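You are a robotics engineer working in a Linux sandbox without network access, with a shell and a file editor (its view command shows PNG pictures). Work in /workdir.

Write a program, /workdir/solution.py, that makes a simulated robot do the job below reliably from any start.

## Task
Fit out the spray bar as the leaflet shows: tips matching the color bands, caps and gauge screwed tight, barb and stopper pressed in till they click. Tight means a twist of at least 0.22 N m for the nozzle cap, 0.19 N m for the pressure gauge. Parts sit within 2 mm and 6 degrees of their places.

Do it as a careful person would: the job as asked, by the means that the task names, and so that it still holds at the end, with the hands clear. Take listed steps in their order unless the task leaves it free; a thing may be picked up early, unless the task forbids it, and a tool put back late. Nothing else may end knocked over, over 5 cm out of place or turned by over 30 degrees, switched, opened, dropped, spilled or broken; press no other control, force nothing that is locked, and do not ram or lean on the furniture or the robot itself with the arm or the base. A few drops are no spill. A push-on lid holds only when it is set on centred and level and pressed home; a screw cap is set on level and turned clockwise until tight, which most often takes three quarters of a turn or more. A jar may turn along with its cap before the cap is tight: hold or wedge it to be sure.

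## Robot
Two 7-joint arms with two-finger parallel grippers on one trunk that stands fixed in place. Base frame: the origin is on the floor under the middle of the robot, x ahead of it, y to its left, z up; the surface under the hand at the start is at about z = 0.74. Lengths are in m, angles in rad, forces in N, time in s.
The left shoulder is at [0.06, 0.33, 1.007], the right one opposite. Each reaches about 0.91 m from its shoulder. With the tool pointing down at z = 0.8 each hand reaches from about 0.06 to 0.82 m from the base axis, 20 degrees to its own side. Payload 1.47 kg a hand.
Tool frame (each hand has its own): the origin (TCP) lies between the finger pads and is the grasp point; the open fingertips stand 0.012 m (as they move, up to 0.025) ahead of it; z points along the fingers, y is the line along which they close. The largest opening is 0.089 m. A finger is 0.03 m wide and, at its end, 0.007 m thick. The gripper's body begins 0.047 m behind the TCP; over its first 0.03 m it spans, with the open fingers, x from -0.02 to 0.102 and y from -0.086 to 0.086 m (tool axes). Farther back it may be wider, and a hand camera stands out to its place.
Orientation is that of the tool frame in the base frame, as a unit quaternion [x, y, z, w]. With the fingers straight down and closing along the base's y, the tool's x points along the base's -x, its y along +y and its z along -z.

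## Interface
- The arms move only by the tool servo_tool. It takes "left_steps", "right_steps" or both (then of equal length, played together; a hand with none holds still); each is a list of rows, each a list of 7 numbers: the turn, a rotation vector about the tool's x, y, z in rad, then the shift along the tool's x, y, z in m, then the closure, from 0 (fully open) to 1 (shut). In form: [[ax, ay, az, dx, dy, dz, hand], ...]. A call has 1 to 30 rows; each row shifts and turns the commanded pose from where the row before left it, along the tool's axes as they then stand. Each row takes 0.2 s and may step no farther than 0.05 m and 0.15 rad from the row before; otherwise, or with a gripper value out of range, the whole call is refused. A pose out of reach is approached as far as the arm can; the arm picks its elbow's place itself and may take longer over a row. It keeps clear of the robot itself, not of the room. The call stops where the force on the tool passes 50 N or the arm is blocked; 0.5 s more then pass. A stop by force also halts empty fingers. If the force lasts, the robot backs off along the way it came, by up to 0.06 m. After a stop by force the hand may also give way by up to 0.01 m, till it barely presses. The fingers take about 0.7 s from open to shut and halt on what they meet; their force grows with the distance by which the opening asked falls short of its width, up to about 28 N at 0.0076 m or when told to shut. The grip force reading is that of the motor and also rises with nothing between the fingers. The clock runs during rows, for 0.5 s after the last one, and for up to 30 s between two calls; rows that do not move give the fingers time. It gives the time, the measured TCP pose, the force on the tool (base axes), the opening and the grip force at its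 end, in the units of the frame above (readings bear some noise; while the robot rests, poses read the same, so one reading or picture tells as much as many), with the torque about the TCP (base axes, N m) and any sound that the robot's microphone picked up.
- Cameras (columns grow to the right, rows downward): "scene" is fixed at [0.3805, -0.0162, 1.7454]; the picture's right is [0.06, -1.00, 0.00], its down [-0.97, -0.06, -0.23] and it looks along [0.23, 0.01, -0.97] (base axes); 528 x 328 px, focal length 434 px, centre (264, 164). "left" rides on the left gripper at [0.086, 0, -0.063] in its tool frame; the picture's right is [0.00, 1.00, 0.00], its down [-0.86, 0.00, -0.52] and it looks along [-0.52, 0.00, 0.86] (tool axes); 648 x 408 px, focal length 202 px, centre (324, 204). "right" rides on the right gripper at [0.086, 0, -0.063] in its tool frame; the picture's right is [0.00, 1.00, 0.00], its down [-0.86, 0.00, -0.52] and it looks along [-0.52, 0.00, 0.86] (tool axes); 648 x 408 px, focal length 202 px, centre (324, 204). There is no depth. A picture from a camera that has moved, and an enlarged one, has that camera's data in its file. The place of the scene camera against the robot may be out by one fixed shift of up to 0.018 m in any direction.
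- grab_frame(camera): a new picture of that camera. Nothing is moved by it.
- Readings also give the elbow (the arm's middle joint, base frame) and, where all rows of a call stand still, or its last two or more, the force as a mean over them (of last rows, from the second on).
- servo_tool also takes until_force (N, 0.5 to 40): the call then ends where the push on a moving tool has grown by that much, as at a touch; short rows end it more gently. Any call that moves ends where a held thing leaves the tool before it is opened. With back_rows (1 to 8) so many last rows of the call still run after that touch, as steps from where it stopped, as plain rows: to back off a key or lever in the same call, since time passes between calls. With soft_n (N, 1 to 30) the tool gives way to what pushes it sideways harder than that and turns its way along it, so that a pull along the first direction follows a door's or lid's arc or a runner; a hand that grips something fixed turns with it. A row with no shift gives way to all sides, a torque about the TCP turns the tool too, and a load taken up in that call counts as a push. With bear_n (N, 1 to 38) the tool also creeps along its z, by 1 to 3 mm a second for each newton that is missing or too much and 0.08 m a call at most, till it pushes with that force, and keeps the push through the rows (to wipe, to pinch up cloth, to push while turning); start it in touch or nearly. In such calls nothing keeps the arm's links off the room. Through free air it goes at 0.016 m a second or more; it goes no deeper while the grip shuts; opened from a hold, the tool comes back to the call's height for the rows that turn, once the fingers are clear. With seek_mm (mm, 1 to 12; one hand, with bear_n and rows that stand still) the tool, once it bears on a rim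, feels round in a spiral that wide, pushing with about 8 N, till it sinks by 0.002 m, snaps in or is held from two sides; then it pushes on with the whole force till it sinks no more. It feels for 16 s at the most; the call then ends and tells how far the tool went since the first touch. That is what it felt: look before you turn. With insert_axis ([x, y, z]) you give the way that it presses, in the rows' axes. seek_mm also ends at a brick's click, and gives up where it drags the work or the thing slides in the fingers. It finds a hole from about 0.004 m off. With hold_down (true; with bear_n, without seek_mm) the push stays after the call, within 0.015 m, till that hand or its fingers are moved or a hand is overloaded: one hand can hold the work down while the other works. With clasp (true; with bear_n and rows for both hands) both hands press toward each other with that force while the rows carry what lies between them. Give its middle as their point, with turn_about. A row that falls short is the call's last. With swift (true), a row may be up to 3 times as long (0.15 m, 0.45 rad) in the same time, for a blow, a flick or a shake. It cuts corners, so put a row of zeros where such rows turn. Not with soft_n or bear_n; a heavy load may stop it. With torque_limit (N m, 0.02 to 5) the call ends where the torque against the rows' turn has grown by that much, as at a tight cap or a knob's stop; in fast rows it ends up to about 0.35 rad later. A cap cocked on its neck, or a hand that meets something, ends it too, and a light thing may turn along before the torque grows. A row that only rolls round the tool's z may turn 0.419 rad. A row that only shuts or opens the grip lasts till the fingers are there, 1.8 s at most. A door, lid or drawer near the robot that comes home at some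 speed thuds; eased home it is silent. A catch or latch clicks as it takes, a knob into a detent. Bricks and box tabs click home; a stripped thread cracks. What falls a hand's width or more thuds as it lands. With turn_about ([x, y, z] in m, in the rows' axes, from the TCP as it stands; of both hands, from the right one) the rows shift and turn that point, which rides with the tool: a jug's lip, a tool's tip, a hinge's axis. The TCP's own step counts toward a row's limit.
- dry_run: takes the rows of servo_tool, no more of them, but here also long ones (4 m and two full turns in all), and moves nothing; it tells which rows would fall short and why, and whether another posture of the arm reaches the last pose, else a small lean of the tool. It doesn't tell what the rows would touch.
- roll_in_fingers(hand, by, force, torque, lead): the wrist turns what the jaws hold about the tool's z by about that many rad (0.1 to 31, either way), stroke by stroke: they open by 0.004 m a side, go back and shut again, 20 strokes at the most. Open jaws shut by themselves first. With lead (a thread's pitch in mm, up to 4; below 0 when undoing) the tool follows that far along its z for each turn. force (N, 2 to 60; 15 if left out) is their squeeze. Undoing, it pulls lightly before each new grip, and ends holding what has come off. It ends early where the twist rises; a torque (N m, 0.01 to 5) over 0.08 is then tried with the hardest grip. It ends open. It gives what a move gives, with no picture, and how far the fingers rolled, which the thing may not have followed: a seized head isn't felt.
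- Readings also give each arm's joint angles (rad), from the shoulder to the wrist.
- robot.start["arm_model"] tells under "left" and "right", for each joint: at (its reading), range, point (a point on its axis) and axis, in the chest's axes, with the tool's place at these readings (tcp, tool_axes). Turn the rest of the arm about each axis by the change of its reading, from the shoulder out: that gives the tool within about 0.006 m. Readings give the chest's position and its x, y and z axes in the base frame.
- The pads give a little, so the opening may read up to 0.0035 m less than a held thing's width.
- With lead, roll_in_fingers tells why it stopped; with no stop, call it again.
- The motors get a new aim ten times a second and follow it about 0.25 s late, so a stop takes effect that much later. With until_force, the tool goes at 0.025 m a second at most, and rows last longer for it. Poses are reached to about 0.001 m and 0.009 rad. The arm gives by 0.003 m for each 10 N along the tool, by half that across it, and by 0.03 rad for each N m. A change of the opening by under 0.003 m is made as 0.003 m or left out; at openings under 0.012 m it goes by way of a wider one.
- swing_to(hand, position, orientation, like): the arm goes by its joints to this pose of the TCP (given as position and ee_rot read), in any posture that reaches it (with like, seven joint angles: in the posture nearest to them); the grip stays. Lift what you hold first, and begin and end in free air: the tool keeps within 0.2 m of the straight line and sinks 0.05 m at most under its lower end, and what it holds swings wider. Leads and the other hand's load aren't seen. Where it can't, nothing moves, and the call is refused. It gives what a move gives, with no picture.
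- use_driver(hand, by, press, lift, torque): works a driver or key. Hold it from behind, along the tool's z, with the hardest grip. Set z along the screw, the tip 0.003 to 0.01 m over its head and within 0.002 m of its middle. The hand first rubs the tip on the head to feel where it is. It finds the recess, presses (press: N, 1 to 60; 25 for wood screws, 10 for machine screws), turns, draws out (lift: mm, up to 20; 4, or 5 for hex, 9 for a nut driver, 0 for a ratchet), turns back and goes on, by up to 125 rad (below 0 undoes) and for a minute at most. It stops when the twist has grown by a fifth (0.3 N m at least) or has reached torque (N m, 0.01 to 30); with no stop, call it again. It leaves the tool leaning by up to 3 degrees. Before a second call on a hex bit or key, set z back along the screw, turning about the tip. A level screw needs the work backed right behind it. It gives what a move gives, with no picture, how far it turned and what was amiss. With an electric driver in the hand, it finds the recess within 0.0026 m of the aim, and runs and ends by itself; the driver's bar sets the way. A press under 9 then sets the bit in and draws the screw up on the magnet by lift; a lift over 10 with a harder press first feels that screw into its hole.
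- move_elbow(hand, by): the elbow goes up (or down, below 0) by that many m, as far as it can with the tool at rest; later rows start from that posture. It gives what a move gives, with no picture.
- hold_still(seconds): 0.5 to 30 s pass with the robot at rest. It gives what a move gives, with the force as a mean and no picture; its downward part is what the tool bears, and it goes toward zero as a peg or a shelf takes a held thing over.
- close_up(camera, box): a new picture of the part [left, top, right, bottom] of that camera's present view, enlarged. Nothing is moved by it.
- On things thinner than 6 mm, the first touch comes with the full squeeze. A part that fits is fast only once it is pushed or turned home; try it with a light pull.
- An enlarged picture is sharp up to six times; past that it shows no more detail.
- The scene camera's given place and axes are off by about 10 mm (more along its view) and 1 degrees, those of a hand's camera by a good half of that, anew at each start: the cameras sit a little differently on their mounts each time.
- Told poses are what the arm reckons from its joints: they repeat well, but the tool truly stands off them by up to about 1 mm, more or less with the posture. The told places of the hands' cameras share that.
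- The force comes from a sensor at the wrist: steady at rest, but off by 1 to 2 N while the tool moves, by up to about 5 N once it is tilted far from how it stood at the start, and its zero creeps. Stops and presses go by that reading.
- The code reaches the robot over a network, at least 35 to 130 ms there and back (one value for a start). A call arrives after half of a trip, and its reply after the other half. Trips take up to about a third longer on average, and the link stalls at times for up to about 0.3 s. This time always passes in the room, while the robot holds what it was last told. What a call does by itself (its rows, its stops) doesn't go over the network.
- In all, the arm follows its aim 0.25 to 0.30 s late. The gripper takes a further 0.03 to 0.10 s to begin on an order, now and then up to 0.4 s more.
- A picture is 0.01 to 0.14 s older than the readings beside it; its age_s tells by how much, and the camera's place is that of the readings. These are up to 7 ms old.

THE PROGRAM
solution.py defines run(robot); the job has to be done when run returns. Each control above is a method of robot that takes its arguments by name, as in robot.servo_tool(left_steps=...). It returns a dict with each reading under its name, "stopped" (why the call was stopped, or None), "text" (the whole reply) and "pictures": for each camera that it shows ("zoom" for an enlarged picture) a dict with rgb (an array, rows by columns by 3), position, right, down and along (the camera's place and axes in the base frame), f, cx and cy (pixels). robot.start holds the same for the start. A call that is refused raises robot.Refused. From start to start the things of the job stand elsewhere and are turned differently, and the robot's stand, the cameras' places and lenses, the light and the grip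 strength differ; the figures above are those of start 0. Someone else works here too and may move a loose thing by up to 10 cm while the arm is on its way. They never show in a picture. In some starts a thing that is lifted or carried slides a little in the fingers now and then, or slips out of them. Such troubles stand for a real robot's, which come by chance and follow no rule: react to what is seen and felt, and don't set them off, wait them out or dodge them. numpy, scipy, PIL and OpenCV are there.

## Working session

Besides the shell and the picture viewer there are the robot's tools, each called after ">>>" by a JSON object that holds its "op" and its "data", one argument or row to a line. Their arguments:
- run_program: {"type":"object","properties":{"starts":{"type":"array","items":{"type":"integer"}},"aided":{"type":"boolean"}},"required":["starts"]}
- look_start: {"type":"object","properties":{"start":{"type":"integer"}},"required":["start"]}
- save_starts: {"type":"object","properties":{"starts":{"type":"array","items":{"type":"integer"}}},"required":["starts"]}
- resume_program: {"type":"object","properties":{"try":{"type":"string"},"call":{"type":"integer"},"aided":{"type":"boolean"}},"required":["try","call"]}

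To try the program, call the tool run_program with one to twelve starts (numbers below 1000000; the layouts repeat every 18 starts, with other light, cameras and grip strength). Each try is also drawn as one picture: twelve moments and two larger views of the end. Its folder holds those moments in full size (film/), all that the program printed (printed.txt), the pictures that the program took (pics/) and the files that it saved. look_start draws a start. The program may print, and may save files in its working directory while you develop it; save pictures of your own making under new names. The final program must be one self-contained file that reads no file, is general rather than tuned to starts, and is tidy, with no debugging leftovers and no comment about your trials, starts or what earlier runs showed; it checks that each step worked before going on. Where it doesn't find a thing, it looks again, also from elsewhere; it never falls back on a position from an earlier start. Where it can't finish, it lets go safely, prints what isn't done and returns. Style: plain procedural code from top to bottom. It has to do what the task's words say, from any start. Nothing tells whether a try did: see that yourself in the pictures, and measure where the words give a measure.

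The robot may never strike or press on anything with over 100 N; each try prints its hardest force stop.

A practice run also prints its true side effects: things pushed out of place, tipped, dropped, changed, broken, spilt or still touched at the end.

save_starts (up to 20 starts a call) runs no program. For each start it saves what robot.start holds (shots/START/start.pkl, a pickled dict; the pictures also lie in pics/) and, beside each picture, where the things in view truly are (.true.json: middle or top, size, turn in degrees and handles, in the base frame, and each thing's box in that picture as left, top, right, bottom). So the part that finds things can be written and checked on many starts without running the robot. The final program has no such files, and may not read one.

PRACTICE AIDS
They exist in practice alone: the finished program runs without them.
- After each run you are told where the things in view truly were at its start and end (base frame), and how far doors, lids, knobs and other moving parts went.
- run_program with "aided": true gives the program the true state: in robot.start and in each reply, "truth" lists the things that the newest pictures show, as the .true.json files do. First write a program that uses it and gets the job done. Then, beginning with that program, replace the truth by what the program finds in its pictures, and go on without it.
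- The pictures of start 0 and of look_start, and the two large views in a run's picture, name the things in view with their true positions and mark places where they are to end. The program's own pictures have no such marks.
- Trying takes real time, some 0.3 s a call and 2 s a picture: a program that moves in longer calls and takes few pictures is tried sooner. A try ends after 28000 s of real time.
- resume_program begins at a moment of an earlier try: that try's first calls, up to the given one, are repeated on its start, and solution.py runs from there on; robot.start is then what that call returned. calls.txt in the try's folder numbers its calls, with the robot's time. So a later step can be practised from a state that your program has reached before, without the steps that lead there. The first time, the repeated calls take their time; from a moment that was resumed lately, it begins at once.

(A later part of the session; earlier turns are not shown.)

```bash
cd /workdir && sed -n 1,420p dev/src/b_vision.py
```

```text
# ---------------------------------------------------------------- shapes and colours

RING = np.array([level(turn) for turn in np.linspace(0, 2 * np.pi, 36, endpoint=False)])


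def middle_and_ring(count, radius):
    """Level offsets to try: none first, then that many round a circle."""
    return np.r_[np.zeros((1, 3)), RING[::len(RING) // count] * radius]


def drum(bottom, top, radius, top_radius=None):
    """Corner points of a round piece; sizes in mm."""
    return np.r_[RING * radius + UP * bottom, RING * (top_radius or radius) + UP * top] * MM


def block(xs, ys, zs):
    """Corner points of a box; limits in mm."""
    return np.array([(x, y, z) for x in xs for y in ys for z in zs]) * MM


# Limits on (log red/green, log blue/green, log brightness), each taken against the table's:
# three weights, the least sum, and the sum's margin in a plain case.
COLOURS = {
    "yellow": [(0, -1, 0, 0.21, 0.35), (-1, -1, 0, 0.09, 0.15), (1, 0, 0, -0.12, 0.15)],
    "wood": [(0, -1, 0, 0.3, 0.25), (1, 0, 0, 0.12, 0.12)],
    "orange": [(1, 0.3, 0, 0.33, 0.2), (0, -1, 0, 0.27, 0.2), (1, 1, 0, -0.12, 0.15)],
    "red": [(1, 0, 0, 0.45, 0.45), (0, 1, 0, -0.33, 0.12), (1, -2, 0, 0.3, 0.3)],
    "green": [(-1, -1, 0, 0.45, 0.45), (-1, 0, 0, 0.1, 0.2)],
    "blue": [(-1, 1, 0, 0.28, 0.28), (0, 1, 0, 0.1, 0.15)],
    "purple": [(1, 1, 0, 0.4, 0.4), (0, 1, 0, 0.15, 0.15), (1, 0, 0, 0.1, 0.15)],
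    "black": [(0.7, -0.7, -1, 0.28, 0.25), (1, 0, 0, -0.04, 0.06), (-1, 0, 0, -0.4, 0.1), (0, 1, 0, -0.35, 0.1)],
    "metal": [(1, -1, 0.3, 0.08, 0.25)],
    "paper": [(0, 0.4, 1, 0.05, 0.2), (0, 1, 0, -0.45, 0.1), (1, -1, 0, 0.12, 0.08)],
    "white": [(1.2, -1.2, 1, 0.28, 0.3), (0, 1, 0, -0.5, 0.1), (1, -1, 0, 0.08, 0.08), (-1, 0, 0, -0.45, 0.1)],
}

# The heights of a part's pieces count from its foot, the end that goes in first.
TIP = [drum(0, 4, 9.2), drum(4, 18, 6.5), drum(18, 20, 6.5, 4.5)]
GAUGE_FACES = [drum(43, 44.5, 24.3), drum(21.5, 22, 24)]
GAUGE_BODY = [drum(22.5, 44, 24.9), drum(12, 22.5, 7.9), drum(0, 12, 5.8)]
BARB = [drum(0.4, 34, 7.9), drum(14, 26, 13)] + [drum(low, low + 8, 9.2, 7.6) for low in (34, 42, 50)]
STOPPER = [drum(0, 12.5, 5.9), drum(12.5, 26.5, 11.8), drum(26.5, 28, 11.8, 10.3)]

# Per kind: its colour, the pieces in that colour, its other pieces, and the tilts at which it rests,
# the usual one first.
KINDS = {
    "strainer": ("yellow", [drum(23.8, 26.5, 9.15), drum(0, 2.45, 4.6, 6.15)], [drum(2.45, 23.8, 6.15)], (0, 83, 180)),
    "gasket": ("orange", [drum(0, 4, 9.15)], [], (0, 36)),
    "green tip": ("green", TIP, [], (0, 101, 180)),
    "yellow tip": ("yellow", TIP, [], (0, 101, 180)),
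    "blue tip": ("blue", TIP, [], (0, 101, 180)),
    "red tip": ("red", TIP, [], (0, 101, 180)),
    "cap": ("black", [drum(0, 17, 16.6)], [], (0, 180, 90)),
    "gauge": ("white", GAUGE_FACES, GAUGE_BODY, (0, 90, 50, 180)),
    "barb": ("white", BARB, [], (97, 0)),
    "stopper": ("purple", STOPPER, [], (90, 65, 0, 180)),
    "peg rack": ("wood", [block((-16, 16), (-97.5, 97.5), (0, 6))], [], (0,)),
    "strainer rack": ("wood", [block((-16.5, 16.5), (-100, 100), (0, 12))], [], (0,)),
    "fitting rack": ("wood", [block((-20, 20), (-82.5, 82.5), (0, 15))], [], (0,)),
    "nozzle": ("bore", [drum(-1, -1, 9.55)], [], ()),
    "inlet": ("bore", [drum(-1.2, -1.2, 8.2)], [], ()),
    "gauge port": ("bore", [drum(-1.2, -1.2, 6.85)], [], ()),
    "flush port": ("bore", [drum(-1.2, -1.2, 6.2)], [], ()),
}
HOLES = {"gasket": drum(0, 4, 4.7)}
LOOSE, RACKS = tuple(KINDS)[:10], tuple(KINDS)[10:13]
PEG_PLACES = (-0.075, -0.025, 0.025, 0.075)
PEG = [drum(6, 15, 7), drum(15, 19, 4)]
BANDS = ("green", "yellow", "blue", "red")

# The bar's ports: kind, place along the bar and height of the rim over the table, in mm.
PORTS = [("inlet", 220, 61), ("gauge port", 150, 61), ("nozzle", 75, 80), ("nozzle", 0, 80), ("nozzle", -75, 80),
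         ("nozzle", -150, 80), ("flush port", -215, 61)]
STANDS = (-112.5, 112.5)
BAR = ([block((-13, 13), (-246, 246), (13, 33)), block((-9, 9), (-246, 246), (33, 39))]
       + [block((-44, 44), (y - 11, y + 11), (0, 9)) for y in STANDS]
       + [block((-19, 19), (y - 9, y + 9), (9, 49)) for y in STANDS]
       + [drum(9, 13, 6) + np.array([x, y, 0]) * MM for x in (-32, 32) for y in STANDS]
       + [block((-17, 17), (y - 17, y + 17), (9, 43)) for _, y, _ in PORTS]
       + [drum(43, rim, 13.3) + np.array([0, y, 0]) * MM for _, y, rim in PORTS])


def placed(thing, pieces):
    return [thing["foot"] + piece @ thing["axes"].T for piece in pieces]


def solid(thing):
    return placed(thing, KINDS[thing["kind"]][1] + KINDS[thing["kind"]][2])


def radius_of(kind):
    return max(piece[:, 0].max() for piece in KINDS[kind][1] + KINDS[kind][2])


def middle(thing):
    points = np.concatenate(solid(thing))
    heights = (points - thing["foot"]) @ thing["axes"][:, 2]
    return thing["foot"] + thing["axes"][:, 2] * (heights.min() + heights.max()) / 2


def resting(kind, tilt, heading, floor):
    """A thing of that kind over the origin, tilted toward the heading and touching the floor."""
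    thing = {"kind": kind, "foot": np.zeros(3), "axes": Rotation.from_euler("yz", [tilt, heading]).as_matrix()}
    thing["foot"] = UP * (floor - np.concatenate(solid(thing))[:, 2].min())
    return thing


def gripper_pieces(gap):
    """The gripper's boxes in the tool frame; the two finger plates come first."""
    face, tip = gap / 2 / MM, fingertip(gap) / MM
    fingers = [((-15.5, 15.5), (0, 7), (-42, -0.5)), ((-9, 9), (7, 12.5), (-42, -6)), ((-16, 16), (0, 20), (-75, -40)),
               ((-8, 8), (15, 38), (-80, -48)), ((-8, 8), (15, min(58, 88 - face)), (-90, -60))]
    return ([block(xs, side * (face + np.array(ys)), tip + np.array(zs)) for xs, ys, zs in fingers for side in (-1, 1)]
            + [block((-20, 22), (-52, 52), (-77, -47)), block((-29, 29), (-52, 52), (-100, -77)),
               block((-38, 38), (-52, 52), (-160, -100)), block((-58, -33), (-16, 16), (-118, -83)),
               block((22, 112), (-16, 16), (-100, -57)), block((-50, 50), (-50, 50), (-300, -160))])


def chroma(rgb):
    logs = np.log(rgb + 6)
    return np.stack([logs[..., 0] - logs[..., 1], logs[..., 2] - logs[..., 1]], -1)


def tones(view):
    """Hue and brightness of each pixel against the table's."""
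    if "tones" not in view:
        glare = (view["rgb"][..., :2].min(2) > 252) * np.clip((240 - view["rgb"][..., 2]) / 20, 0, 1)
        rgb = cv2.GaussianBlur(view["rgb"] + glare[..., None] * np.float32([64, 64, 0]), (0, 0), 0.6)
        hue, light = chroma(rgb), np.log(rgb + 6).mean(2)
        table = arms[view["hand"]]["table"]
        for width in (0.12, 0.06):
            bare = (np.abs(hue - table).max(2) < width) & (light > 3.7)
            table = np.median(hue[bare], 0) if bare.mean() > 0.03 else table
        usual = np.median(light[bare]) if bare.any() else np.median(light)
        bare = (bare & (np.abs(light - usual) < 0.35)).astype(np.float32)
        lit, share = (cv2.blur(cv2.blur(image, (91, 91)), (91, 91)) for image in (bare * (light - usual), bare))
        view["tones"] = np.dstack([hue - table, light - usual - lit / (share + 0.05)]).astype(np.float32)
    return view["tones"]


def likeness(view, colour):
    """How well each pixel matches a colour: about 1 where it does, below 0 where it doesn't."""
    if ("likeness", colour) not in view:
        limits = np.array(COLOURS[colour], np.float32)
        view["likeness", colour] = ((tones(view) @ limits[:, :3].T - limits[:, 3]) / limits[:, 4]).min(2)
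    return view["likeness", colour]


def contrast(view, colour):
    """An image in which things of that colour stand out with true edges."""
    if ("contrast", colour) not in view:
        view["contrast", colour] = tones(view) @ np.float32(COLOURS[colour][0][:3]) / COLOURS[colour][0][4]
    return view["contrast", colour]


def covered(view, pieces):
    """The pixels that these pieces take up."""
    mask = np.zeros(view["rgb"].shape[:2], np.uint8)
    for piece in pieces:
        if ((piece - view["eye"]) @ view["axes"][:, 2]).min() > 0.01:
            cv2.fillConvexPoly(mask, cv2.convexHull(project(view, piece).astype(np.int32)), 1)
    return mask > 0


def grown(mask, size):
    return cv2.dilate(mask.astype(np.uint8), np.ones((size, size), np.uint8)) > 0


def own_fingers(view):
    if "fingers" not in view:
        place, axes = view["tool"]
        mask = covered(view, placed({"foot": place, "axes": axes}, gripper_pieces(view["opening"])[:10]))
        view["fingers"] = grown(mask, 7)
    return view["fingers"]


def pixels_per_mm(view, point):
    return view["f"] * MM / ((point - view["eye"]) @ view["axes"][:, 2])


# ---------------------------------------------------------------- fitting shapes to pictures

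def outline(view, pieces, plain=()):
    """Points on the outline of some convex pieces, and the outline's normals in the picture.

    The plain pieces have no outline of their own; they only hide what lies behind them.
    """
    hulls, points, normals, owners = [], [], [], []
    for number, piece in enumerate(list(pieces) + list(plain)):
        corners = cv2.convexHull(project(view, piece).astype(np.float32), returnPoints=False)[:, 0]
        loop = piece[np.r_[corners, corners[0]]]
        flat = project(view, loop)
        sides = np.diff(flat, axis=0)
        facing = unit(np.column_stack([sides[:, 1], -sides[:, 0]]) + 1e-12)
        way = np.r_[0, np.cumsum(np.linalg.norm(sides, axis=1))]
        stops = np.arange(0.5, way[-1], max(1.0, way[-1] / 150, pixels_per_mm(view, piece[0])))
        hulls.append((facing, (facing * flat[:-1]).sum(1), np.linalg.norm(piece.mean(0) - view["eye"])))
        points.append(np.column_stack([np.interp(stops, way, column) for column in loop.T]))
        normals.append(facing[np.searchsorted(way, stops) - 1])
        owners.append(np.full(len(stops), number))
    points, normals, owners = np.concatenate(points), np.concatenate(normals), np.concatenate(owners)
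    beside, depths = project(view, points) + normals, np.array([hull[2] for hull in hulls])[owners]
    free = (owners < len(pieces)) & in_picture(view, beside, 3) & (sample(own_fingers(view), beside) == 0)
    for number, (facing, limits, depth) in enumerate(hulls):
        if number < len(pieces):
            free &= (owners == number) | ((beside @ facing.T - limits).max(1) > 0)
        else:
            free &= (depths < depth) | (((beside - 4 * normals) @ facing.T - limits).max(1) > 0)
    return points[free], normals[free]


def on_its_side(thing):
    return abs(thing["axes"][2, 2]) < 0.75


def aspect(view, thing):
    """The colour by which a thing is told, the pieces that show in it, and those that only hide them.

    A cap on its head shows its dark hollow.  A gauge shows its dial or its back; on its side it shows
    its stem and the middle of its case, whose polished flanks mirror the table.
    """
    colour, (shown, plain) = KINDS[thing["kind"]][0], (placed(thing, pieces) for pieces in KINDS[thing["kind"]][1:3])
    if thing["kind"] == "cap" and thing["axes"][2, 2] < -0.9:
        return colour, placed(thing, [drum(0, 0, 14)]), []
    if thing["kind"] != "gauge":
        return colour, shown, plain
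    if on_its_side(thing):
        return "metal", placed(thing, [drum(22.5, 44, 22.5)]) + plain[1:], []
    return colour, [min(shown, key=lambda face: np.linalg.norm(face.mean(0) - view["eye"]))], plain


def outline_of(view, thing):
    """A thing's outline, with that of any hole through it."""
    points, normals = outline(view, *aspect(view, thing)[1:])
    rims = placed(thing, np.split(HOLES[thing["kind"]], 2)) if thing["kind"] in HOLES else []
    for rim, other in zip(rims, rims[::-1]):
        pixels, beyond = project(view, rim), project(view, other)
        shown = np.array([inside(pixel, beyond) > 0 for pixel in pixels]) & (sample(own_fingers(view), pixels) == 0)
        points, normals = np.r_[points, rim[shown]], np.r_[normals, unit(pixels.mean(0) - pixels[shown])]
    return points, normals


def passes_for_a_cap(view, cap):
    """Whether a lying cap has sharper edges than a shadow, and a standing one shows a hollow only when on its head."""
    if on_its_side(cap):
        points, normals = outline_of(view, cap)
        return np.median(find_edges(contrast(view, "black"), project(view, points), normals, 3.0)[1]) > 0.28
    top = cap["foot"] + UP * max(0, 17 * MM * cap["axes"][2, 2])
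    light = sample(tones(view)[..., 2], project(view, top + RING[:, None] * np.linspace(9.5, 14.5, 11)[:, None] * MM))
    return (np.median(np.ptp(light, axis=1)) > 0.35) == (cap["axes"][2, 2] < 0)


def fit(view, thing, freedom, reaches):
    """Move a thing till its outline lies on the picture's edges, and note from 0 to 1 how well it does.

    Each row of freedom is a shift and a turn by which the thing may well be off; reaches are in mm.
    """
    colour = aspect(view, thing)[0]
    image, thing, freedom = contrast(view, colour), dict(thing), np.array(freedom)
    total, stiff = np.zeros(len(freedom)), 3 * np.eye(len(freedom))
    on_its_mesh = thing["kind"] == "strainer" and on_its_side(thing)
    for reach in reaches:
        pivot = np.concatenate(aspect(view, thing)[1]).mean(0)
        scale = pixels_per_mm(view, pivot)
        edges = outline(view, solid(thing)) if on_its_mesh else outline_of(view, thing)
        rows, misses = edge_equations(view, image, *edges, pivot, max(1.5, reach * scale), 0.05)
        step = robust_step(rows @ freedom.T, misses, stiff, -stiff @ total, max(0.5, reach * scale / 5))
        total += step
        move = step @ freedom
        turn = Rotation.from_rotvec(move[3:]).as_matrix()
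        thing.update(foot=pivot + move[:3] + turn @ (thing["foot"] - pivot), axes=turn @ thing["axes"])
    points, normals = outline_of(view, thing)
    if len(points) < 12:
        return dict(thing, match=0.0)
    pixels = project(view, points)
    misses, steepness = find_edges(image, pixels, normals, max(2.0, 1.5 * scale))
    filled = sample(likeness(view, colour), pixels - max(1.5, scale) * normals) > 0
    return dict(thing, match=float(np.mean(filled * (steepness > 0.06) / (1 + (misses / max(1.0, 0.7 * scale)) ** 2))))


def shift(way, size):
    return np.r_[np.array(way) * size, 0, 0, 0]


def twist(way, size):
    return np.r_[0, 0, 0, np.array(way) * size]


ON_A_FLOOR = [shift((1, 0, 0), 0.02), shift((0, 1, 0), 0.02), twist(UP, 0.7)]


def pegs():
    return [{"foot": rack["foot"] + rack["axes"][:, 1] * along, "axes": rack["axes"]}
            for rack in world["racks"] if rack["kind"] == "peg rack" for along in PEG_PLACES]


def floor_at(place):
    """Height of the table or rack under a place."""
    for rack in world["racks"]:
        size = KINDS[rack["kind"]][1][0].max(0)
        if (np.abs((place - rack["foot"]) @ rack["axes"])[:2] < size[:2]).all():
            return TABLE + size[2]
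    return TABLE


def ways_to_rest(view, kind, pixel, heading):
    """The poses in which a thing of that kind could show at this pixel, the usual ones first."""
    spot = on_plane(view, pixel, TABLE + 0.012)
    floor = TABLE if kind in RACKS else floor_at(spot)
    if kind == "gasket":
        peg = min(pegs(), key=lambda peg: across(peg["foot"], spot), default=None)
        away = across(peg["foot"], spot) if peg else 1.0
        poses = [(0, 0, TABLE + 0.015)] * (away < 0.007) + [(0, 0, floor)] * (away > 0.0135)
        if 0.007 <= away < 0.0165:
            poses.append((36 * DEG, np.arctan2(*(spot - peg["foot"])[1::-1]), floor))
        groups = [poses]
    elif kind in RACKS:
        groups = [[(0, heading + np.pi / 2, floor)]]
    else:
        turns = 2 if kind == "barb" else 8
        headings = [heading + 2 * np.pi * turn / turns for turn in range(turns)]
        groups = [[(tilt * DEG, way, floor) for way in (headings if tilt % 180 else [heading])]
                  for tilt in KINDS[kind][3]]
    for group in groups:
        things = [resting(kind, *pose) for pose in group]
        for thing in things:
            thing["foot"] = thing["foot"] + spot * (1, 1, 0)
            centre = aspect(view, thing)[1][0].mean(0) if KINDS[kind][2] else middle(thing)
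            thing["foot"] = thing["foot"] + on_plane(view, pixel, centre[2]) - centre
        yield things


def blobs(view, mask, least, most):
    """Middle pixel and heading of the long side for each patch whose area, in square mm, is in range."""
    count, labels, stats, centres = cv2.connectedComponentsWithStats(mask.astype(np.uint8))
    for label in range(1, count):
        spot = on_plane(view, centres[label], TABLE)
        area = stats[label, cv2.CC_STAT_AREA] / pixels_per_mm(view, spot) ** 2
        if least < area < most and 0.27 < spot[0] < 0.98 and abs(spot[1]) < 0.62:
            ground = on_plane(view, np.argwhere(labels == label)[::3, ::-1], TABLE)[:, :2]
            long_side = np.linalg.eigh(np.cov(ground.T))[1][:, 1]
            yield centres[label] + 0.5, np.arctan2(long_side[1], long_side[0])


def cores(view, mask, radius):
    """What stays of a mask's patches, their holes filled, when that many mm are pared off."""
    filled = np.zeros(mask.shape, np.uint8)
    contours = cv2.findContours(mask.astype(np.uint8), cv2.RETR_EXTERNAL, cv2.CHAIN_APPROX_SIMPLE)[0]
    cv2.drawContours(filled, contours, -1, 1, -1)
    scale = pixels_per_mm(view, on_plane(view, np.array(mask.shape[::-1]) / 2, TABLE))
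    return cv2.distanceTransform(filled, cv2.DIST_L2, 5) > radius * scale


def find(view, kind, hidden):
    """The poses in which things of a kind would explain what the view shows outside the hidden pixels."""
    colour, pieces = KINDS[kind][:2]
    mask = (likeness(view, colour) > 0) & ~hidden
    if kind in RACKS:
        spots = list(blobs(view, cores(view, mask, 3), 3000, 10000))
    else:
        pare = {"cap": 11, "gauge": 8, "barb": 3, "gasket": 0, "strainer": 1}.get(kind, 2)
        spots = list(blobs(view, cores(view, mask, pare), 15, 2500 if colour in ("white", "black") else 900))
    if kind == "cap" and view["eye"][2] < TABLE + 0.27:
        spots += blobs(view, cores(view, mask, 7), 15, 400)
    if kind == "gasket":
        spots += blobs(view, cores(view, mask, 6), 5, 100)
    if kind == "gauge":
        spots += blobs(view, cores(view, (likeness(view, "metal") > 0.4) & ~hidden, 8), 100, 1500)
    found = []
    for pixel, heading in spots:
        for rank, things in enumerate(ways_to_rest(view, kind, pixel, heading)):
            tries = [fit(view, thing, ON_A_FLOOR, (7, 4, 2, 1.2)) for thing in things]
            tries = [thing for thing in tries
                     if thing["match"] > 0.3 and (kind != "cap" or passes_for_a_cap(view, thing))]
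            for thing in sorted(tries, key=lambda thing: -thing["match"])[:2]:
                if in_picture(view, project(view, np.concatenate(placed(thing, pieces))), 2).all():
                    sight = unit(view["eye"] - thing["foot"])[2] * pixels_per_mm(view, thing["foot"]) ** 0.25
                    found.append(dict(thing, rank=rank, worth=thing["match"] * sight, view=view, pixel=pixel))
            if any(thing["match"] > 0.8 for thing in tries):
                break
    return found


def inside(point, points):
    """How far a point lies inside the hull of some points in the plane."""
    return cv2.pointPolygonTest(cv2.convexHull(points.astype(np.float32)), (point[0], point[1]), True)


def overlap(thing, other):
    """Whether a thing's middle lies on or right beside another thing, seen from above."""
    return inside(middle(thing), np.concatenate(solid(other))[:, :2]) > -0.65 * radius_of(thing["kind"])


def best_of(things):
    """The things whose place on the table and in the picture no better seen one takes, each with those that it beat."""
    kept = []
    for thing in sorted(things, key=lambda thing: -thing["worth"]):
        view, pixel = thing.pop("view"), thing.pop("pixel")
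        better = [other for other in kept
                  if overlap(thing, other) or inside(pixel, project(view, np.concatenate(solid(other)))) > 0]
        if better:
            better[0]["rivals"].append(thing)
        else:
            kept.append(dict(thing, rivals=[]))
    return kept


# ---------------------------------------------------------------- what stands on the table

GRID = np.stack(np.meshgrid(np.arange(0.3, 1.0, 0.002), np.arange(-0.62, 0.62, 0.002), [0.0], indexing="ij"),
                -1)[:, :, 0]


def from_above(view, image, height):
    """An image laid out on the grid, and the cells that the view holds."""
    pixels = project(view, GRID + UP * height)
    return sample(image, pixels), in_picture(view, pixels, 2)
```

```bash
cd /workdir && sed -n 420,580p dev/src/b_vision.py && cat dev/src/d_look.py
```

```text
def leaflet_pixels(view):
    """The pixels of any wide sheet of paper at the back of the table."""
    paper = cv2.morphologyEx((likeness(view, "paper") > 0).astype(np.uint8), cv2.MORPH_CLOSE, np.ones((5, 5), np.uint8))
    mask = np.zeros(paper.shape, np.uint8)
    for contour in cv2.findContours(paper, cv2.RETR_EXTERNAL, cv2.CHAIN_APPROX_SIMPLE)[0]:
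        ground = on_plane(view, contour[:, 0], TABLE)
        x, y, _ = ground.mean(0)
        if cv2.contourArea(ground[:, :2].astype(np.float32)) > 0.006 and x > 0.75 > 1.3 * abs(y):
            cv2.fillConvexPoly(mask, cv2.convexHull(contour), 1)
    return mask > 0


def find_leaflet(views):
    """Slabs that step back and up over the leaning leaflet."""
    hides, shows = np.zeros((2,) + GRID.shape[:2], bool)
    for view in views:
        paper, seen = from_above(view, leaflet_pixels(view).astype(np.float32), TABLE)
        hides |= seen & (paper > 0.5)
        shows |= seen & (paper < 0.5) & (from_above(view, np.abs(tones(view)[..., :2]).max(2), TABLE)[0] < 0.07)
    cells = GRID[cv2.morphologyEx((hides & ~shows).astype(np.uint8), cv2.MORPH_OPEN, np.ones((3, 3), np.uint8)) > 0]
    if not len(cells):
        return []
    rim = cells[cv2.convexHull(cells[:, :2].astype(np.float32), returnPoints=False)[:, 0]]
    return [np.r_[rim + (0.014 * step, 0, TABLE + 0.045 * step), rim + (0.014 * step, 0, TABLE + 0.045 * (step + 1))]
            for step in range(7)]


def find_racks(views):
    """The wooden racks; the one for the gaskets has pegs where the other has dark holes."""
    racks = []
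    for view in views:
        for rack in [rack for kind in RACKS for rack in find(view, kind, leaflet_pixels(view))]:
            spots = [drum(10, 10, 4) + np.array([0, along, 0]) for along in PEG_PLACES]
            top, holes = (np.median(tones(view)[covered(view, placed(rack, pieces)), 2])
                          for pieces in (KINDS[rack["kind"]][1], spots))
            if rack["kind"] != "fitting rack":
                rack["kind"] = "strainer rack" if holes < top - 0.55 else "peg rack"
            racks.append(rack)
    best = {}
    for rack in best_of(racks):
        best.setdefault(rack["kind"], rack)
    return list(best.values())


def band_colours(views, bar):
    """How much of each band colour shows around the neck of each nozzle."""
    shares = np.zeros((4, len(BANDS)))
    for view in views:
        for row, (_, along, _) in enumerate(PORTS[2:6]):
            neck = covered(view, placed(bar, [drum(43, 55, 17) + np.array([0, along, 0]) * MM]))
            shares[row] += [(likeness(view, colour)[neck] > 0).sum() for colour in BANDS]
    return shares


def fit_bar(views, bar):
    """The bar shifted to where its bores show darkest within their rims, with that score."""
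    shifts = np.array([(x, y, 0) for x in range(-18, 19, 2) for y in range(-8, 9, 2)]) * MM
    scores = np.zeros(len(shifts))
    for view in views:
        for kind, along, rim in PORTS:
            centre = bar["foot"] + (bar["axes"][:, 1] * along + UP * rim) * MM
            if in_picture(view, project(view, centre), 30):
                for sign, radius in ((1, 11.5), (-1, radius_of(kind) / MM - 2)):
                    pixels = project(view, centre + shifts[:, None] + RING[::2] * radius * MM)
                    scores += sign * np.clip(sample(tones(view)[..., 2], pixels), -0.8, 0).mean(1)
    return dict(bar, foot=bar["foot"] + shifts[scores.argmax()], score=scores.max())


def find_stands(views):
    """The bar's middle and turn, by the red feet of its two stands; None if they don't show."""
    layers = [from_above(view, ((likeness(view, "red") > 0) & ~leaflet_pixels(view)).astype(np.float32), TABLE + 0.008)
              for view in views]
    red = sum(layer * seen for layer, seen in layers) / np.maximum(1, sum(seen for _, seen in layers))
    offsets = np.moveaxis(np.mgrid[-70:71, -70:71] * 2.0, 0, -1)
    tries = []
    for turn in np.arange(-90, 90, 3) * DEG:
        x, y = np.abs(offsets @ level(turn)[:2]), np.abs(np.abs(offsets @ level(turn + np.pi / 2)[:2]) - STANDS[1])
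        feet, around = (20 < x) & (x < 44) & (y < 11), (20 < x) & (x < 52) & (y < 19)
        pattern = (1.5 * feet - 0.5 * around) / feet.sum()
        score = cv2.filter2D(red.astype(np.float32), -1, pattern, borderType=cv2.BORDER_CONSTANT)
        tries.append((score.max(), turn, GRID[np.unravel_index(score.argmax(), score.shape)] + UP * TABLE))
    score, turn, foot = max(tries, key=lambda entry: entry[0])
    return (foot, turn) if score > 0.2 else None


def find_ports(views, foot, turn):
    """The bar the right way round, and its ports with the colours of their bands; None if these don't show."""
    ends = [max((fit_bar(views, {"foot": foot, "axes": Rotation.from_euler("z", turn + half + off * DEG).as_matrix()})
                 for off in np.arange(-4, 4.1, 0.5)), key=lambda bar: bar["score"]) for half in (0, np.pi)]
    for bar in sorted(ends, key=lambda bar: -bar["score"]):
        shares = band_colours(views, bar)
        rows, colours = linear_sum_assignment(np.sqrt(shares), maximize=True)
        if shares[rows, colours].min() > 25:
            bands = [None, None] + [BANDS[colour] for colour in colours] + [None]
            return bar, [{"kind": kind, "band": band, "axes": bar["axes"], "holds": [], "turned": 0.0,
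                          "foot": bar["foot"] + (bar["axes"][:, 1] * along + UP * rim) * MM}
                         for band, (kind, along, rim) in zip(bands, PORTS)]
    return None


def steps():
    """The kinds of part with their ports, in the leaflet's order."""
    inlet, gauge_port, *nozzles, flush_port = world["ports"]
    return ([("strainer", port) for port in nozzles] + [("gasket", port) for port in nozzles]
            + [(port["band"] + " tip", port) for port in nozzles] + [("cap", port) for port in nozzles]
            + [("gauge", gauge_port), ("barb", inlet), ("stopper", flush_port)])


def is_fitted(kind, port):
    return any(part["kind"] == kind for part in port["holds"])


def missing(kind):
    """How many parts of that kind are still to be fitted."""
    return sum(1 for other, port in steps() if other == kind and not is_fitted(kind, port))


def fitted_pieces():
    """The bar with all that has been fitted to it."""
    parts = [part for port in world["ports"] for part in port["holds"]]
    return placed(world["bar"], BAR) + [piece for part in parts for piece in solid(part)]


def out_of_sight(view):
    """The pixels in which no loose part can show."""
    if "hidden" not in view:
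        paper = leaflet_pixels(view) & (covered(view, world["leaflet"]) if world["leaflet"] else True)
        hidden = own_fingers(view) | paper | covered(view, world["leaflet"][:1] + fitted_pieces())
        view["hidden"] = grown(hidden, 3)
    return view["hidden"]


def in_plain_sight(view, part):
    pixels = project(view, np.concatenate(solid(part)))
    return in_picture(view, pixels, 8).all() and sample(out_of_sight(view), pixels).mean() < 0.25


def find_parts(views):
    """The loose parts that some views show; each is judged by all the views that have it in plain sight."""
    nearby = [shift((1, 0, 0), 0.002), shift((0, 1, 0), 0.002), twist(UP, 0.05)]
    parts = []
    for view in views:
        wood = grown(covered(view, [solid(rack)[0] for rack in world["racks"]]), 5) & (tones(view)[..., 1] < -0.25)
        for kind in filter(missing, LOOSE):
            for part in find(view, kind, out_of_sight(view) | (wood & (KINDS[kind][0] in ("yellow", "white")))):
                matches = [fit(other, part, nearby, (2.5, 1.2))["match"] for other in views
                           if other is not view and in_plain_sight(other, part)]
                agreed = (part["match"] + sum(matches) + 0.2) / (len(matches) + 1.4) - 0.08 * part["rank"] ** 0.5
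                if agreed > 0.33:
                    parts.append(dict(part, agreed=agreed, worth=agreed + 0.1 * part["worth"] + 6 * radius_of(kind)))
    return best_of(parts)


# ---------------------------------------------------------------- looking around

SURVEYS = ((0, 0), (-0.06, 0.07), (0.04, -0.08))


def put_to_work(hand):
    """One hand works at a time; the other waits at its side of the table."""
    if world["at work"] != hand:
        park(OTHER[hand])
        world["at work"] = hand
    for lean in (31 * DEG, 40 * DEG, 22 * DEG):
        if arms[hand]["calibrated"]:
            return
        travel(hand, (np.array([0.5 + lean / 10, 0.42 * SIDE[hand], 1.02]), 0.0, lean))
        arms[hand]["calibrated"] = calibrate(hand)


def both_hands():
    """The two hands, the one at work first."""
    return sorted(SIDE, key=lambda hand: hand != world["at work"])


def hand_for(spot, wish):
    """The hand to look at a spot with: the one wished for, unless the other is much better placed."""
    return min(SIDE, key=lambda hand: abs(across(spot, shoulder(hand)) - 0.56)
               + 2 * max(0, -SIDE[hand] * spot[1] - 0.17) - 0.16 * (hand == wish))


def look_down(hand, spot, height, heading, zoom, offset=(0, 0)):
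    """A picture of a spot of the table from that high over it, or over a place beside it."""
    put_to_work(hand)
    eye = np.r_[spot[:2] + offset, TABLE + height]
    leans = np.array([14, 22, 30, 7, 0]) * DEG + 0.6 * np.arctan(max(0, -level(heading)[:2] @ offset) / height)
    poses = [(eye - tool_axes(heading, lean) @ CAMERA_PLACE, heading, lean) for lean in leans]
    pose = min(poses, key=lambda pose: max(0.18, abs(stretch(hand, pose[0], tool_axes(*pose[1:])) - 0.45)))
    travel(hand, within_reach(hand, pose))
    return view_of(hand, np.r_[spot[:2], TABLE], zoom)


def survey(offset):
    """Pictures of the whole table; they also tell each camera the table's hue."""
    spots = {"left": [(0.46, 0.3), (0.74, 0.3)], "right": [(0.46, -0.3), (0.74, -0.3), (0.74, 0.0), (0.46, 0.0)]}
    views = []
    for hand in both_hands():
        own = [look_down(hand, np.array(spot), 0.38, 0.0, 1.7, offset) for spot in spots[hand]]
        arms[hand]["table"] = np.median(np.concatenate([chroma(view["rgb"]).reshape(-1, 2) for view in own]), 0)
        views += own
    return views


def take_in_the_table(offset):
    """Find the bar, the leaflet, the racks and the loose parts."""
    put_to_work("left")
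    views = survey(offset)
    stands = find_stands(views)
    if not stands:
        raise Trouble("the bar is not seen")
    front = look_down(world["at work"], stands[0], 0.3, 0.0, 1.7, (-0.2, offset[1]))
    found = find_ports(views + [front], *stands)
    if not found:
        raise Trouble("the colour bands are not seen")
    world["bar"], world["ports"] = found
    world.update(leaflet=find_leaflet(views), racks=[])
    world["racks"] = find_racks(views)
    world["parts"] = find_parts(views + [front])
    if not pegs():
        raise Trouble("the gaskets' rack is not seen")


def look_again(offset, spot):
    """Find the racks and the loose parts anew, with one more view of a spot."""
    hand = hand_for(spot, world["at work"])
    views = [look_down(hand, spot, 0.27, outward(hand, spot), 1.7, offset)] + survey(offset)
    racks = find_racks(views)
    world["racks"] = racks + [rack for rack in world["racks"] if rack["kind"] not in [new["kind"] for new in racks]]
    world["parts"] = find_parts(views)


def look_closely(hand, part):
    """Bring what is known of a part and its neighbours up to date, by two views from close by.

    A cap on its side looks the same either way round, so it keeps the way that it was thought to face.
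    """
    spot = middle(part)
    aside = np.array([-0.05 * (spot[0] < world["bar"]["foot"][0]), 0.07 * SIDE[hand] * np.sign(0.3 - abs(spot[1]))])
    views = [look_down(hand, spot, 0.25, outward(hand, spot), 2.3, offset) for offset in (aside, (0, 0))]
    seen = [dict(new, close=across(middle(new), spot) < 0.1 and in_plain_sight(views[1], new) or overlap(new, part))
            for new in find_parts(views)]
    for new in seen:
        lying_caps = all(cap["kind"] == "cap" and on_its_side(cap) for cap in (new, part))
        if lying_caps and new["axes"][:, 2] @ part["axes"][:, 2] < 0:
            new.update(foot=2 * middle(new) - new["foot"], axes=new["axes"] * (-1, 1, -1))
    world["parts"] = seen + [old for old in world["parts"] if old is not part and not in_plain_sight(views[1], old)
                             and not any(overlap(old, new) for new in seen)]
    note("close", [(new["kind"], round(new["agreed"], 2)) for new in seen if across(middle(new), spot) < 0.015])
```

```bash
cd /workdir && sed -n 1,360p dev/src/e_job.py
```

```text
# ---------------------------------------------------------------- taking and carrying

def in_the_hand(hand):
    """The held part's pose in the room."""
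    (place, axes), held = tool_pose(hand), arms[hand]["held"]
    return {"kind": held["kind"], "foot": place + axes @ held["foot"], "axes": axes @ held["axes"]}


def against_the_hand(hand, part):
    """A part's pose in the tool frame."""
    place, axes = tool_pose(hand)
    return {"kind": part["kind"], "foot": (part["foot"] - place) @ axes, "axes": axes.T @ part["axes"]}


def holding(hand):
    held = arms[hand]["held"]
    return held is not None and held["width"] - 2.2 * MM < opening(hand) < held["width"] + 4 * MM


def gripping(hand):
    """Whether the held part is still between the jaws, however it may have slid."""
    return arms[hand]["held"] is not None and opening(hand) > FULL_OPEN * (1 - arms[hand]["closure"]) + 2 * MM


def jaw_gap(hand):
    return round(opening(hand) if arms[hand]["held"] else FULL_OPEN * (1 - arms[hand]["closure"]), 3)


def load(hand):
    """The pieces of the held part in the tool frame."""
    return solid(arms[hand]["held"]) if arms[hand]["held"] else []


def sag(hand):
    """How much lower than reckoned the load may hang: a part that is not held squarely can swing down."""
    held = arms[hand]["held"]
    return 0.04 if held and (held["loose"] or not holding(hand)) else 0.0


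def clear_heights(hand, poses, margin, room):
    """For each pose, the height of the tool at which the hand and its load clear what stands under them."""
    points = np.concatenate(list(gripper_points(jaw_gap(hand))) + load(hand))
    maps = height_maps((poses[0][0] + poses[-1][0]) / 2, obstacles(None))
    return np.array([place[2] + room + sag(hand) - room_under(maps, margin, place + points @ tool_axes(heading, lean).T)
                     for place, heading, lean in poses])


def in_the_clear(hand, start, end):
    """Both poses, raised to one height at which the hand and its load clear all between them."""
    height = max(start[0][2], end[0][2], *clear_heights(hand, [start] + leg(start, end, 0.008), 2, 4 * MM))
    return [raised(pose, height - pose[0][2]) for pose in (start, end)]


def off_the_bar(poses):
    """The same way bent so that it runs over the open table and leaves and meets the bar steeply."""
    bar = world["bar"]
    front = -bar["axes"][:, 0] * np.sign(bar["axes"][0, 0])
    out, along = (np.array([(pose[0] - bar["foot"]) @ way for pose in poses]) for way in (front, bar["axes"][:, 1]))
    least = np.minimum(0.12, np.min([out[end] + 2 * np.abs(along - along[end]) for end in (0, -1)], 0))
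    return [(pose[0] + front * more, *pose[1:]) for pose, more in zip(poses, np.maximum(0, least - out))]


def skim(hand, end, further):
    """Move over to a pose, or to the place above it, as low as is safe; returns whether the arm could."""
    poses = [aim(hand)] + leg(aim(hand), end, 0.015, 0.08)
    poses = off_the_bar(poses) if arms[hand]["held"] else poses
    poses[1:-1] = [within_reach(hand, pose) for pose in poses[1:-1]]
    least = [TABLE + 0.03 + finger_drop(lean, 0.025) for _, _, lean in poses]
    heights = maximum_filter1d(np.maximum(least, clear_heights(hand, poses, 3, 0.012)), 5)
    heights[[0, -1]] = np.maximum(heights[[0, -1]], (poses[0][0][2], end[0][2]))
    apart = np.abs(np.subtract.outer(range(len(poses)), range(len(poses))))
    heights = (heights - 0.02 * apart).max(1)
    poses = [raised(pose, height - pose[0][2]) for pose, height in zip(poses, heights)]
    return in_reach(hand, poses, further) and go_along(hand, poses)


def stand_back(hand, pose, target, size):
    """The pose drawn back so that the camera sees a target past the fingers, from as straight above as it can."""
    place, heading, lean = pose
    axes, ahead = tool_axes(heading, lean), level(heading)
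    eye = place + axes @ CAMERA_PLACE
    near = place + np.concatenate(gripper_pieces(jaw_gap(hand))[:2] + load(hand)) @ axes.T
    drop = eye[2] - target[2]
    shadows = eye + (near - eye) * drop / np.maximum(0.02, eye[2] - near[:, 2:])
    wanted = max((shadows @ ahead).max() + size, eye @ ahead - drop * np.tan(max(0, 6 * DEG - lean)))
    return within_reach(hand, (place - ahead * min(0.1, wanted - target @ ahead), heading, lean))


def come_down(hand, pose, *further):
    """Go to a pose in free air, the last part straight down and ready for a touch; loads are carried low.

    The arm has to arrive in a posture from which it reaches the further poses too.
    """
    low = arms[hand]["held"] or across(aim(hand)[0], pose[0]) < 0.12 and not twisted(hand)
    if not (low and skim(hand, unwound(hand, pose), (pose, *further))):
        travel(hand, pose, (pose, *further))
    if not in_reach(hand, [pose], further):
        swing_toward(hand, unwound(hand, pose))
        travel(hand, pose)
    if move_upright(hand, pose[0][2], 6.0, 0):
        raise Trouble("the %s hand met something on its way down" % hand)


def feel_the_table(hand):
    """Touch the bare table lightly, to learn by how much the arm misjudges its height."""
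    lean = 30 * DEG
    for spot in free_spots():
        try:
            put_to_work(hand)
            arms[hand]["closure"] = 0.75
            place = np.r_[spot, TABLE + finger_drop(lean, fingertip(jaw_gap(hand)))]
            touch = place, outward(hand, place), lean
            come_down(hand, raised(touch, 0.01), touch)
            felt = move_upright(hand, place[2] - 6 * MM, 4.0, 0.016)
            error = tool_pose(hand)[0][2] - finger_drop(lean, fingertip(opening(hand))) - TABLE
            note("TABLE", hand, felt, error / MM, spot / MM)
            glide(hand, raised(aim(hand), 0.03))
        except Trouble:
            continue
        if felt and abs(error) < 3.8 * MM:
            arms[hand]["height error"] += error
            take_stock(hand)
            return


def grasp(part, plan, *further):
    """Look at a part once more from close by, and shut the fingers on it as planned."""
    hand, grip, kind = plan["hand"], plan["grip"], part["kind"]
    arms[hand]["closure"] = 1 - (grip["width"] + JAW_ROOM) / FULL_OPEN
    pick = unwound(hand, plan["pick"])
    corner = pick[0][2] - finger_drop(pick[2], grip["tip"])
    size = np.ptp(np.concatenate(solid(part))[:, :2], axis=0).max()
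    above = raised(pick, max(0.02, TABLE + 0.045 - corner))
    lookout = stand_back(hand, (*above[:2], max(above[2], -10 * DEG)), middle(part), size / 2 + 4 * MM)
    lookout, above = in_the_clear(hand, lookout, above)
    come_down(hand, lookout, above, pick, *further)
    seen = fit(view_of(hand, middle(part), 3 if size > 0.025 else 4.5), part, ON_A_FLOOR, (4, 2, 1, 0.6))
    note("hover", kind, (middle(seen) - middle(part)) / MM, seen["match"])
    if seen["match"] < 0.3 or across(middle(seen), middle(part)) > 5 * MM:
        raise Trouble("the %s is not where it was seen" % kind)
    turn = wrap(stances(seen)[0][0] - stances(part)[0][0])
    pick = orbit((pick[0] + seen["foot"] - part["foot"], *pick[1:]), seen["foot"], turn)
    settle(hand, raised(pick, above[0][2] - pick[0][2]), 0.6 * MM, 3)
    on_the_floor = corner < floor_at(middle(part)) + MM and kind == "gasket"
    touched = move_upright(hand, pick[0][2] - 4 * MM * on_the_floor, 4.0, 4 * MM + 4 * MM * on_the_floor)
    note("down", touched, (tool_pose(hand)[0] - pick[0]) / MM, reading(hand, "wrist_force"))
    if touched and tool_pose(hand)[0][2] > pick[0][2] + 2.5 * MM:
        raise Trouble("the fingers met something beside the " + kind)
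    if not touched and not on_the_floor:
        settle(hand, pick, 0.7 * MM, 3)
    width = set_jaws(hand, grip["width"] - 4.5 * MM if kind == "gasket" else 0)
    note("shut", width / MM, reading(hand, "grasp_force"), reading(hand, "wrist_force"))
    if not (0.4 * grip["width"] if "loose" in grip else grip["width"] - 2.5 * MM) < width < grip["width"] + 2.5 * MM:
        raise Trouble("the jaws did not shut on the " + kind)
    held = against_the_hand(hand, seen)
    if "loose" not in grip:
        axis = unit(held["axes"][:, 2] * (1, 0, 1))
        held.update(foot=held["foot"] * (1, 0, 1), axes=np.column_stack([np.cross((0, 1, 0), axis), (0, 1, 0), axis]))
    arms[hand]["held"] = dict(held, width=width, loose="loose" in grip)


def pick_up(part, plan):
    """Grip a part and lift it; a stance that fails is shunned from then on."""
    hand = plan["hand"]
    put_to_work(hand)
    try:
        grasp(part, plan)
        world["parts"] = [other for other in world["parts"] if other is not part]
        glide(hand, raised(aim(hand), 0.02), stride=0.005)
        if not holding(hand):
            raise Trouble("the %s did not come up with the fingers" % part["kind"])
    except Trouble:
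        arms[hand]["failed"].append(plan["pick"])
        part["close"] = False
        raise


def see_held(hand):
    """Measure how the part lies in the fingers; its height and tilt change only if it has clearly slid."""
    part, (_, heading, _) = in_the_hand(hand), aim(hand)
    size = radius_of(part["kind"])
    view = view_of(hand, middle(part), 2.5 if size > 0.0125 else 3.5 if size > 0.01 else 5)
    sideways = level(heading + np.pi / 2)
    flat = [shift(level(heading), 0.004), shift(sideways, 0.002)]
    still = fit(view, part, flat, (3, 1.5, 0.8, 0.4))
    slid = fit(view, part, flat + [shift(UP, 0.005), twist(sideways, 8 * DEG)], (5, 3, 1.5, 0.8, 0.4))
    tilt = (slid["axes"][:, 2] - part["axes"][:, 2]) @ level(heading)
    note("held", part["kind"], ((still["foot"] - part["foot"]) @ tool_axes(heading, 0) / MM)[:2], still["match"], "slid", (slid["foot"] - part["foot"]) @ tool_axes(heading, 0) * (1, 1, -1) / MM, np.degrees(tilt), slid["match"], opening(hand) / MM)
    clearly = still["match"] < 0.4 or abs(slid["foot"][2] - part["foot"][2]) > 4.5 * MM or abs(tilt) > 8 * DEG
    seen = slid if clearly and slid["match"] > max(0.55, still["match"] + 0.22) else still
    if not holding(hand):
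        raise Trouble("the %s has slipped out" % part["kind"])
    if seen["match"] > 0.4:
        arms[hand]["held"].update(against_the_hand(hand, seen))
    return seen["match"] > 0.4


def upright_over(hand, foot, heading):
    """The tool pose that holds the part upright with its foot at that place."""
    held = arms[hand]["held"]
    lean = np.arctan2(held["axes"][0, 2], -held["axes"][2, 2])
    return foot - tool_axes(heading, lean) @ held["foot"], heading, lean


def let_go(hand):
    """Open the jaws till they squeeze nothing, and rise."""
    for _ in range(3):
        set_jaws(hand, min(FULL_OPEN, opening(hand) + JAW_ROOM))
        if reading(hand, "grasp_force") < 5:
            break
    arms[hand]["held"] = None
    clear = raised(aim(hand), 0.03)
    if follow(hand, leg(aim(hand), clear, 0.008)):
        glide(hand, clear)


def set_down(hand, rest, put):
    """Leave the held part on the table, to be looked at anew."""
    come_down(hand, raised(put, 0.025 + sag(hand)), put)
    topples_easily = rest["axes"][2, 2] > 0.99 and rest["kind"] in ("strainer", "gauge", "barb", "stopper")
    if topples_easily and not sag(hand) and put[2] > -15 * DEG:
        see_held(hand)
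        glide(hand, upright_over(hand, in_the_hand(hand)["foot"], aim(hand)[1]))
    room = np.concatenate(solid(in_the_hand(hand)))[:, 2].min() - TABLE
    move_upright(hand, aim(hand)[0][2] - room - 6 * MM, 3.0, 12 * MM)
    note("set", (in_the_hand(hand)["foot"] - rest["foot"]) / MM, reading(hand, "wrist_force"))
    world["parts"].append(dict(rest, agreed=1.0, close=False))
    let_go(hand)


# ---------------------------------------------------------------- putting parts into ports

# The bare rim and bore of a port look somewhat like these parts, which therefore have to match better.
LOOKALIKES = {"barb": 0.68, "strainer": 0.5, "cap": 0.45, "gauge": 0.4}


def see_port(view, port):
    """Find a port's bore, darker or more coloured than its rim, or the tip in it; the known bar is moved to match."""
    rim = covered(view, placed(port, [drum(0, 0, 13)])) & ~covered(view, placed(port, [drum(0, 0, 9.5)]))
    off = tones(view) - np.median(tones(view)[rim], 0)
    bore = (np.hypot(off[..., 0], off[..., 1]) - off[..., 2] - 0.05) / 0.5
    view["likeness", "bore"] = view["contrast", "bore"] = bore
    mark = port["holds"][2] if len(port["holds"]) > 2 else port
    tries = [fit(view, dict(mark, foot=mark["foot"] + start), ON_A_FLOOR[:2], (2.5, 1.5, 0.8, 0.4))
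             for start in middle_and_ring(6, 2.5 * MM)]
    seen = max(tries, key=lambda seen: seen["match"])
    moved = seen["foot"] - mark["foot"]
    note("port", mark["kind"], (moved / MM)[:2], seen["match"])
    if seen["match"] > 0.35:
        for thing in [world["bar"]] + world["ports"] + [part for other in world["ports"] for part in other["holds"]]:
            thing["foot"] = thing["foot"] + moved


def stroke_ends(port, plan):
    """The tool poses in which a screwing stroke ends and begins."""
    return [orbit(plan["put"], port["foot"], heading - plan["put"][1]) for heading in plan["stroke"][::-1]]


def present(hand, port, plan):
    """Hold the part next to its port, measure both from the one pose, and bring it over the port.

    A part that does not show as it should is gripped anew, twice at most; after that the feel decides.
    """
    over = UP * (0.022 if arms[hand]["held"]["kind"] == "cap" else 0.008)
    pose = unwound(hand, upright_over(hand, port["foot"] + over, plan["put"][1]))
    lookout, above = in_the_clear(hand, stand_back(hand, pose, port["foot"], 14 * MM), pose)
    ends = stroke_ends(port, plan) if arms[hand]["held"]["kind"] in SCREWED else ()
    come_down(hand, lookout, above, plan["put"], *ends)
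    if not see_held(hand) and world["askew"] < 2:
        world["askew"] += 1
        raise Trouble("the %s sits askew in the fingers" % arms[hand]["held"]["kind"])
    see_port(view_of(hand, port["foot"], 6), port)
    pose = upright_over(hand, port["foot"] + over, aim(hand)[1])
    if abs(pose[2] - lookout[2]) > 12 * DEG:
        raise Trouble("the %s has turned in the fingers" % arms[hand]["held"]["kind"])
    glide(hand, raised(pose, max(0, above[0][2] - pose[0][2])))
    settle(hand, pose)


def depth_in(hand, port):
    return port["foot"][2] - in_the_hand(hand)["foot"][2]


def finger_room(hand, port):
    """How far the fingers' lowest corner is over a port's rim."""
    return tool_pose(hand)[0][2] - finger_drop(aim(hand)[2], fingertip(opening(hand))) - port["foot"][2]


def feed(hand, port, enough, depth, force):
    """Lower the held part into the port; where it stops short, press and then feel round for the way in."""
    start, kind = aim(hand), arms[hand]["held"]["kind"]
    for offset in middle_and_ring(3, 3 * MM):
        if offset.any():
            glide(hand, raised(aim(hand), 3 * MM))
            settle(hand, (np.r_[(start[0] + offset)[:2], aim(hand)[0][2]], *start[1:]), 0.6 * MM, 1)
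        move_upright(hand, aim(hand)[0][2] - depth + depth_in(hand, port), 4.0, depth + 4 * MM)
        note("feed", offset[:2] / MM, depth_in(hand, port) / MM, finger_room(hand, port) / MM, (in_the_hand(hand)["foot"] - port["foot"])[:2] / MM, reading(hand, "wrist_force"))
        for attempt in range(4):
            before = depth_in(hand, port)
            if not holding(hand):
                raise Trouble("the %s has slipped out" % kind)
            if across(in_the_hand(hand)["foot"], port["foot"]) > 8 * MM:
                break
            if before > enough:
                return
            press(hand, force, 1.4, **({"seek_mm": 4} if attempt else {}))
            note("sought", depth_in(hand, port) / MM, finger_room(hand, port) / MM, (in_the_hand(hand)["foot"] - port["foot"])[:2] / MM)
            if attempt and depth_in(hand, port) < min(enough, before + MM):
                break
    raise Trouble("the %s does not go into its port" % kind)


def put_in(hand, port):
    """Put the held part into its port as far as the fingers allow, and let it go."""
    kind = arms[hand]["held"]["kind"]
    depth, room = seat_of(kind)[0], finger_room(hand, port) + depth_in(hand, port)
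    if kind == "strainer":
        feed(hand, port, min(15 * MM, room - 3 * MM), min(depth, room) - 1.5 * MM, 8.0)
    elif kind == "gasket":
        move_upright(hand, aim(hand)[0][2] - finger_room(hand, port) - 4 * MM, 4.0, 0.016)
        note("lay", finger_room(hand, port) / MM)
        if finger_room(hand, port) > 2.5 * MM:
            press(hand, 8.0, 1.4)
        if finger_room(hand, port) > 4 * MM or not holding(hand):
            raise Trouble("the gasket does not come down on its port")
    elif port["kind"] == "nozzle":
        feed(hand, port, depth - 0.9 * MM, depth + 4 * MM, 12.0)
    else:
        feed(hand, port, 5 * MM, depth, 10.0)
    let_go(hand)


def seated(port, kind):
    return {"kind": kind, "foot": port["foot"] - UP * seat_of(kind)[0], "axes": np.eye(3)}


def top_of(kind):
    """How far a seated part stands over its port's rim."""
    return max(piece[:, 2].max() for piece in KINDS[kind][1] + KINDS[kind][2]) - seat_of(kind)[0]


def look_into(port, kind):
    """Whether a look from straight above shows the part upright in its port."""
    top = port["foot"] + UP * max(0, top_of(kind))
    hand, pose = plan_tamping(port, top[2] - port["foot"][2] + 0.018)
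    put_to_work(hand)
    arms[hand]["closure"] = 0.75
    come_down(hand, in_the_clear(hand, stand_back(hand, pose, top, radius_of(kind) + 4 * MM), pose)[0])
    view, part = view_of(hand, top, 6 if radius_of(kind) < 0.015 else 4), seated(port, kind)
    seen = fit(view, part, [shift((1, 0, 0), 0.002), shift((0, 1, 0), 0.002), shift(UP, 0.002)], (3, 2, 1, 0.6, 0.4))
    note("sits", kind, (seen["foot"] - part["foot"]) / MM, seen["match"])
    return seen["match"] > LOOKALIKES.get(kind, 0.25) and across(seen["foot"], part["foot"]) < 3 * MM


def tamp(port, kind, force, aside=0.0):
    """Press on a part in its port with the edge of the shut fingertips.

    Returns how far over its seat it stays, or None if it is not felt there.
```

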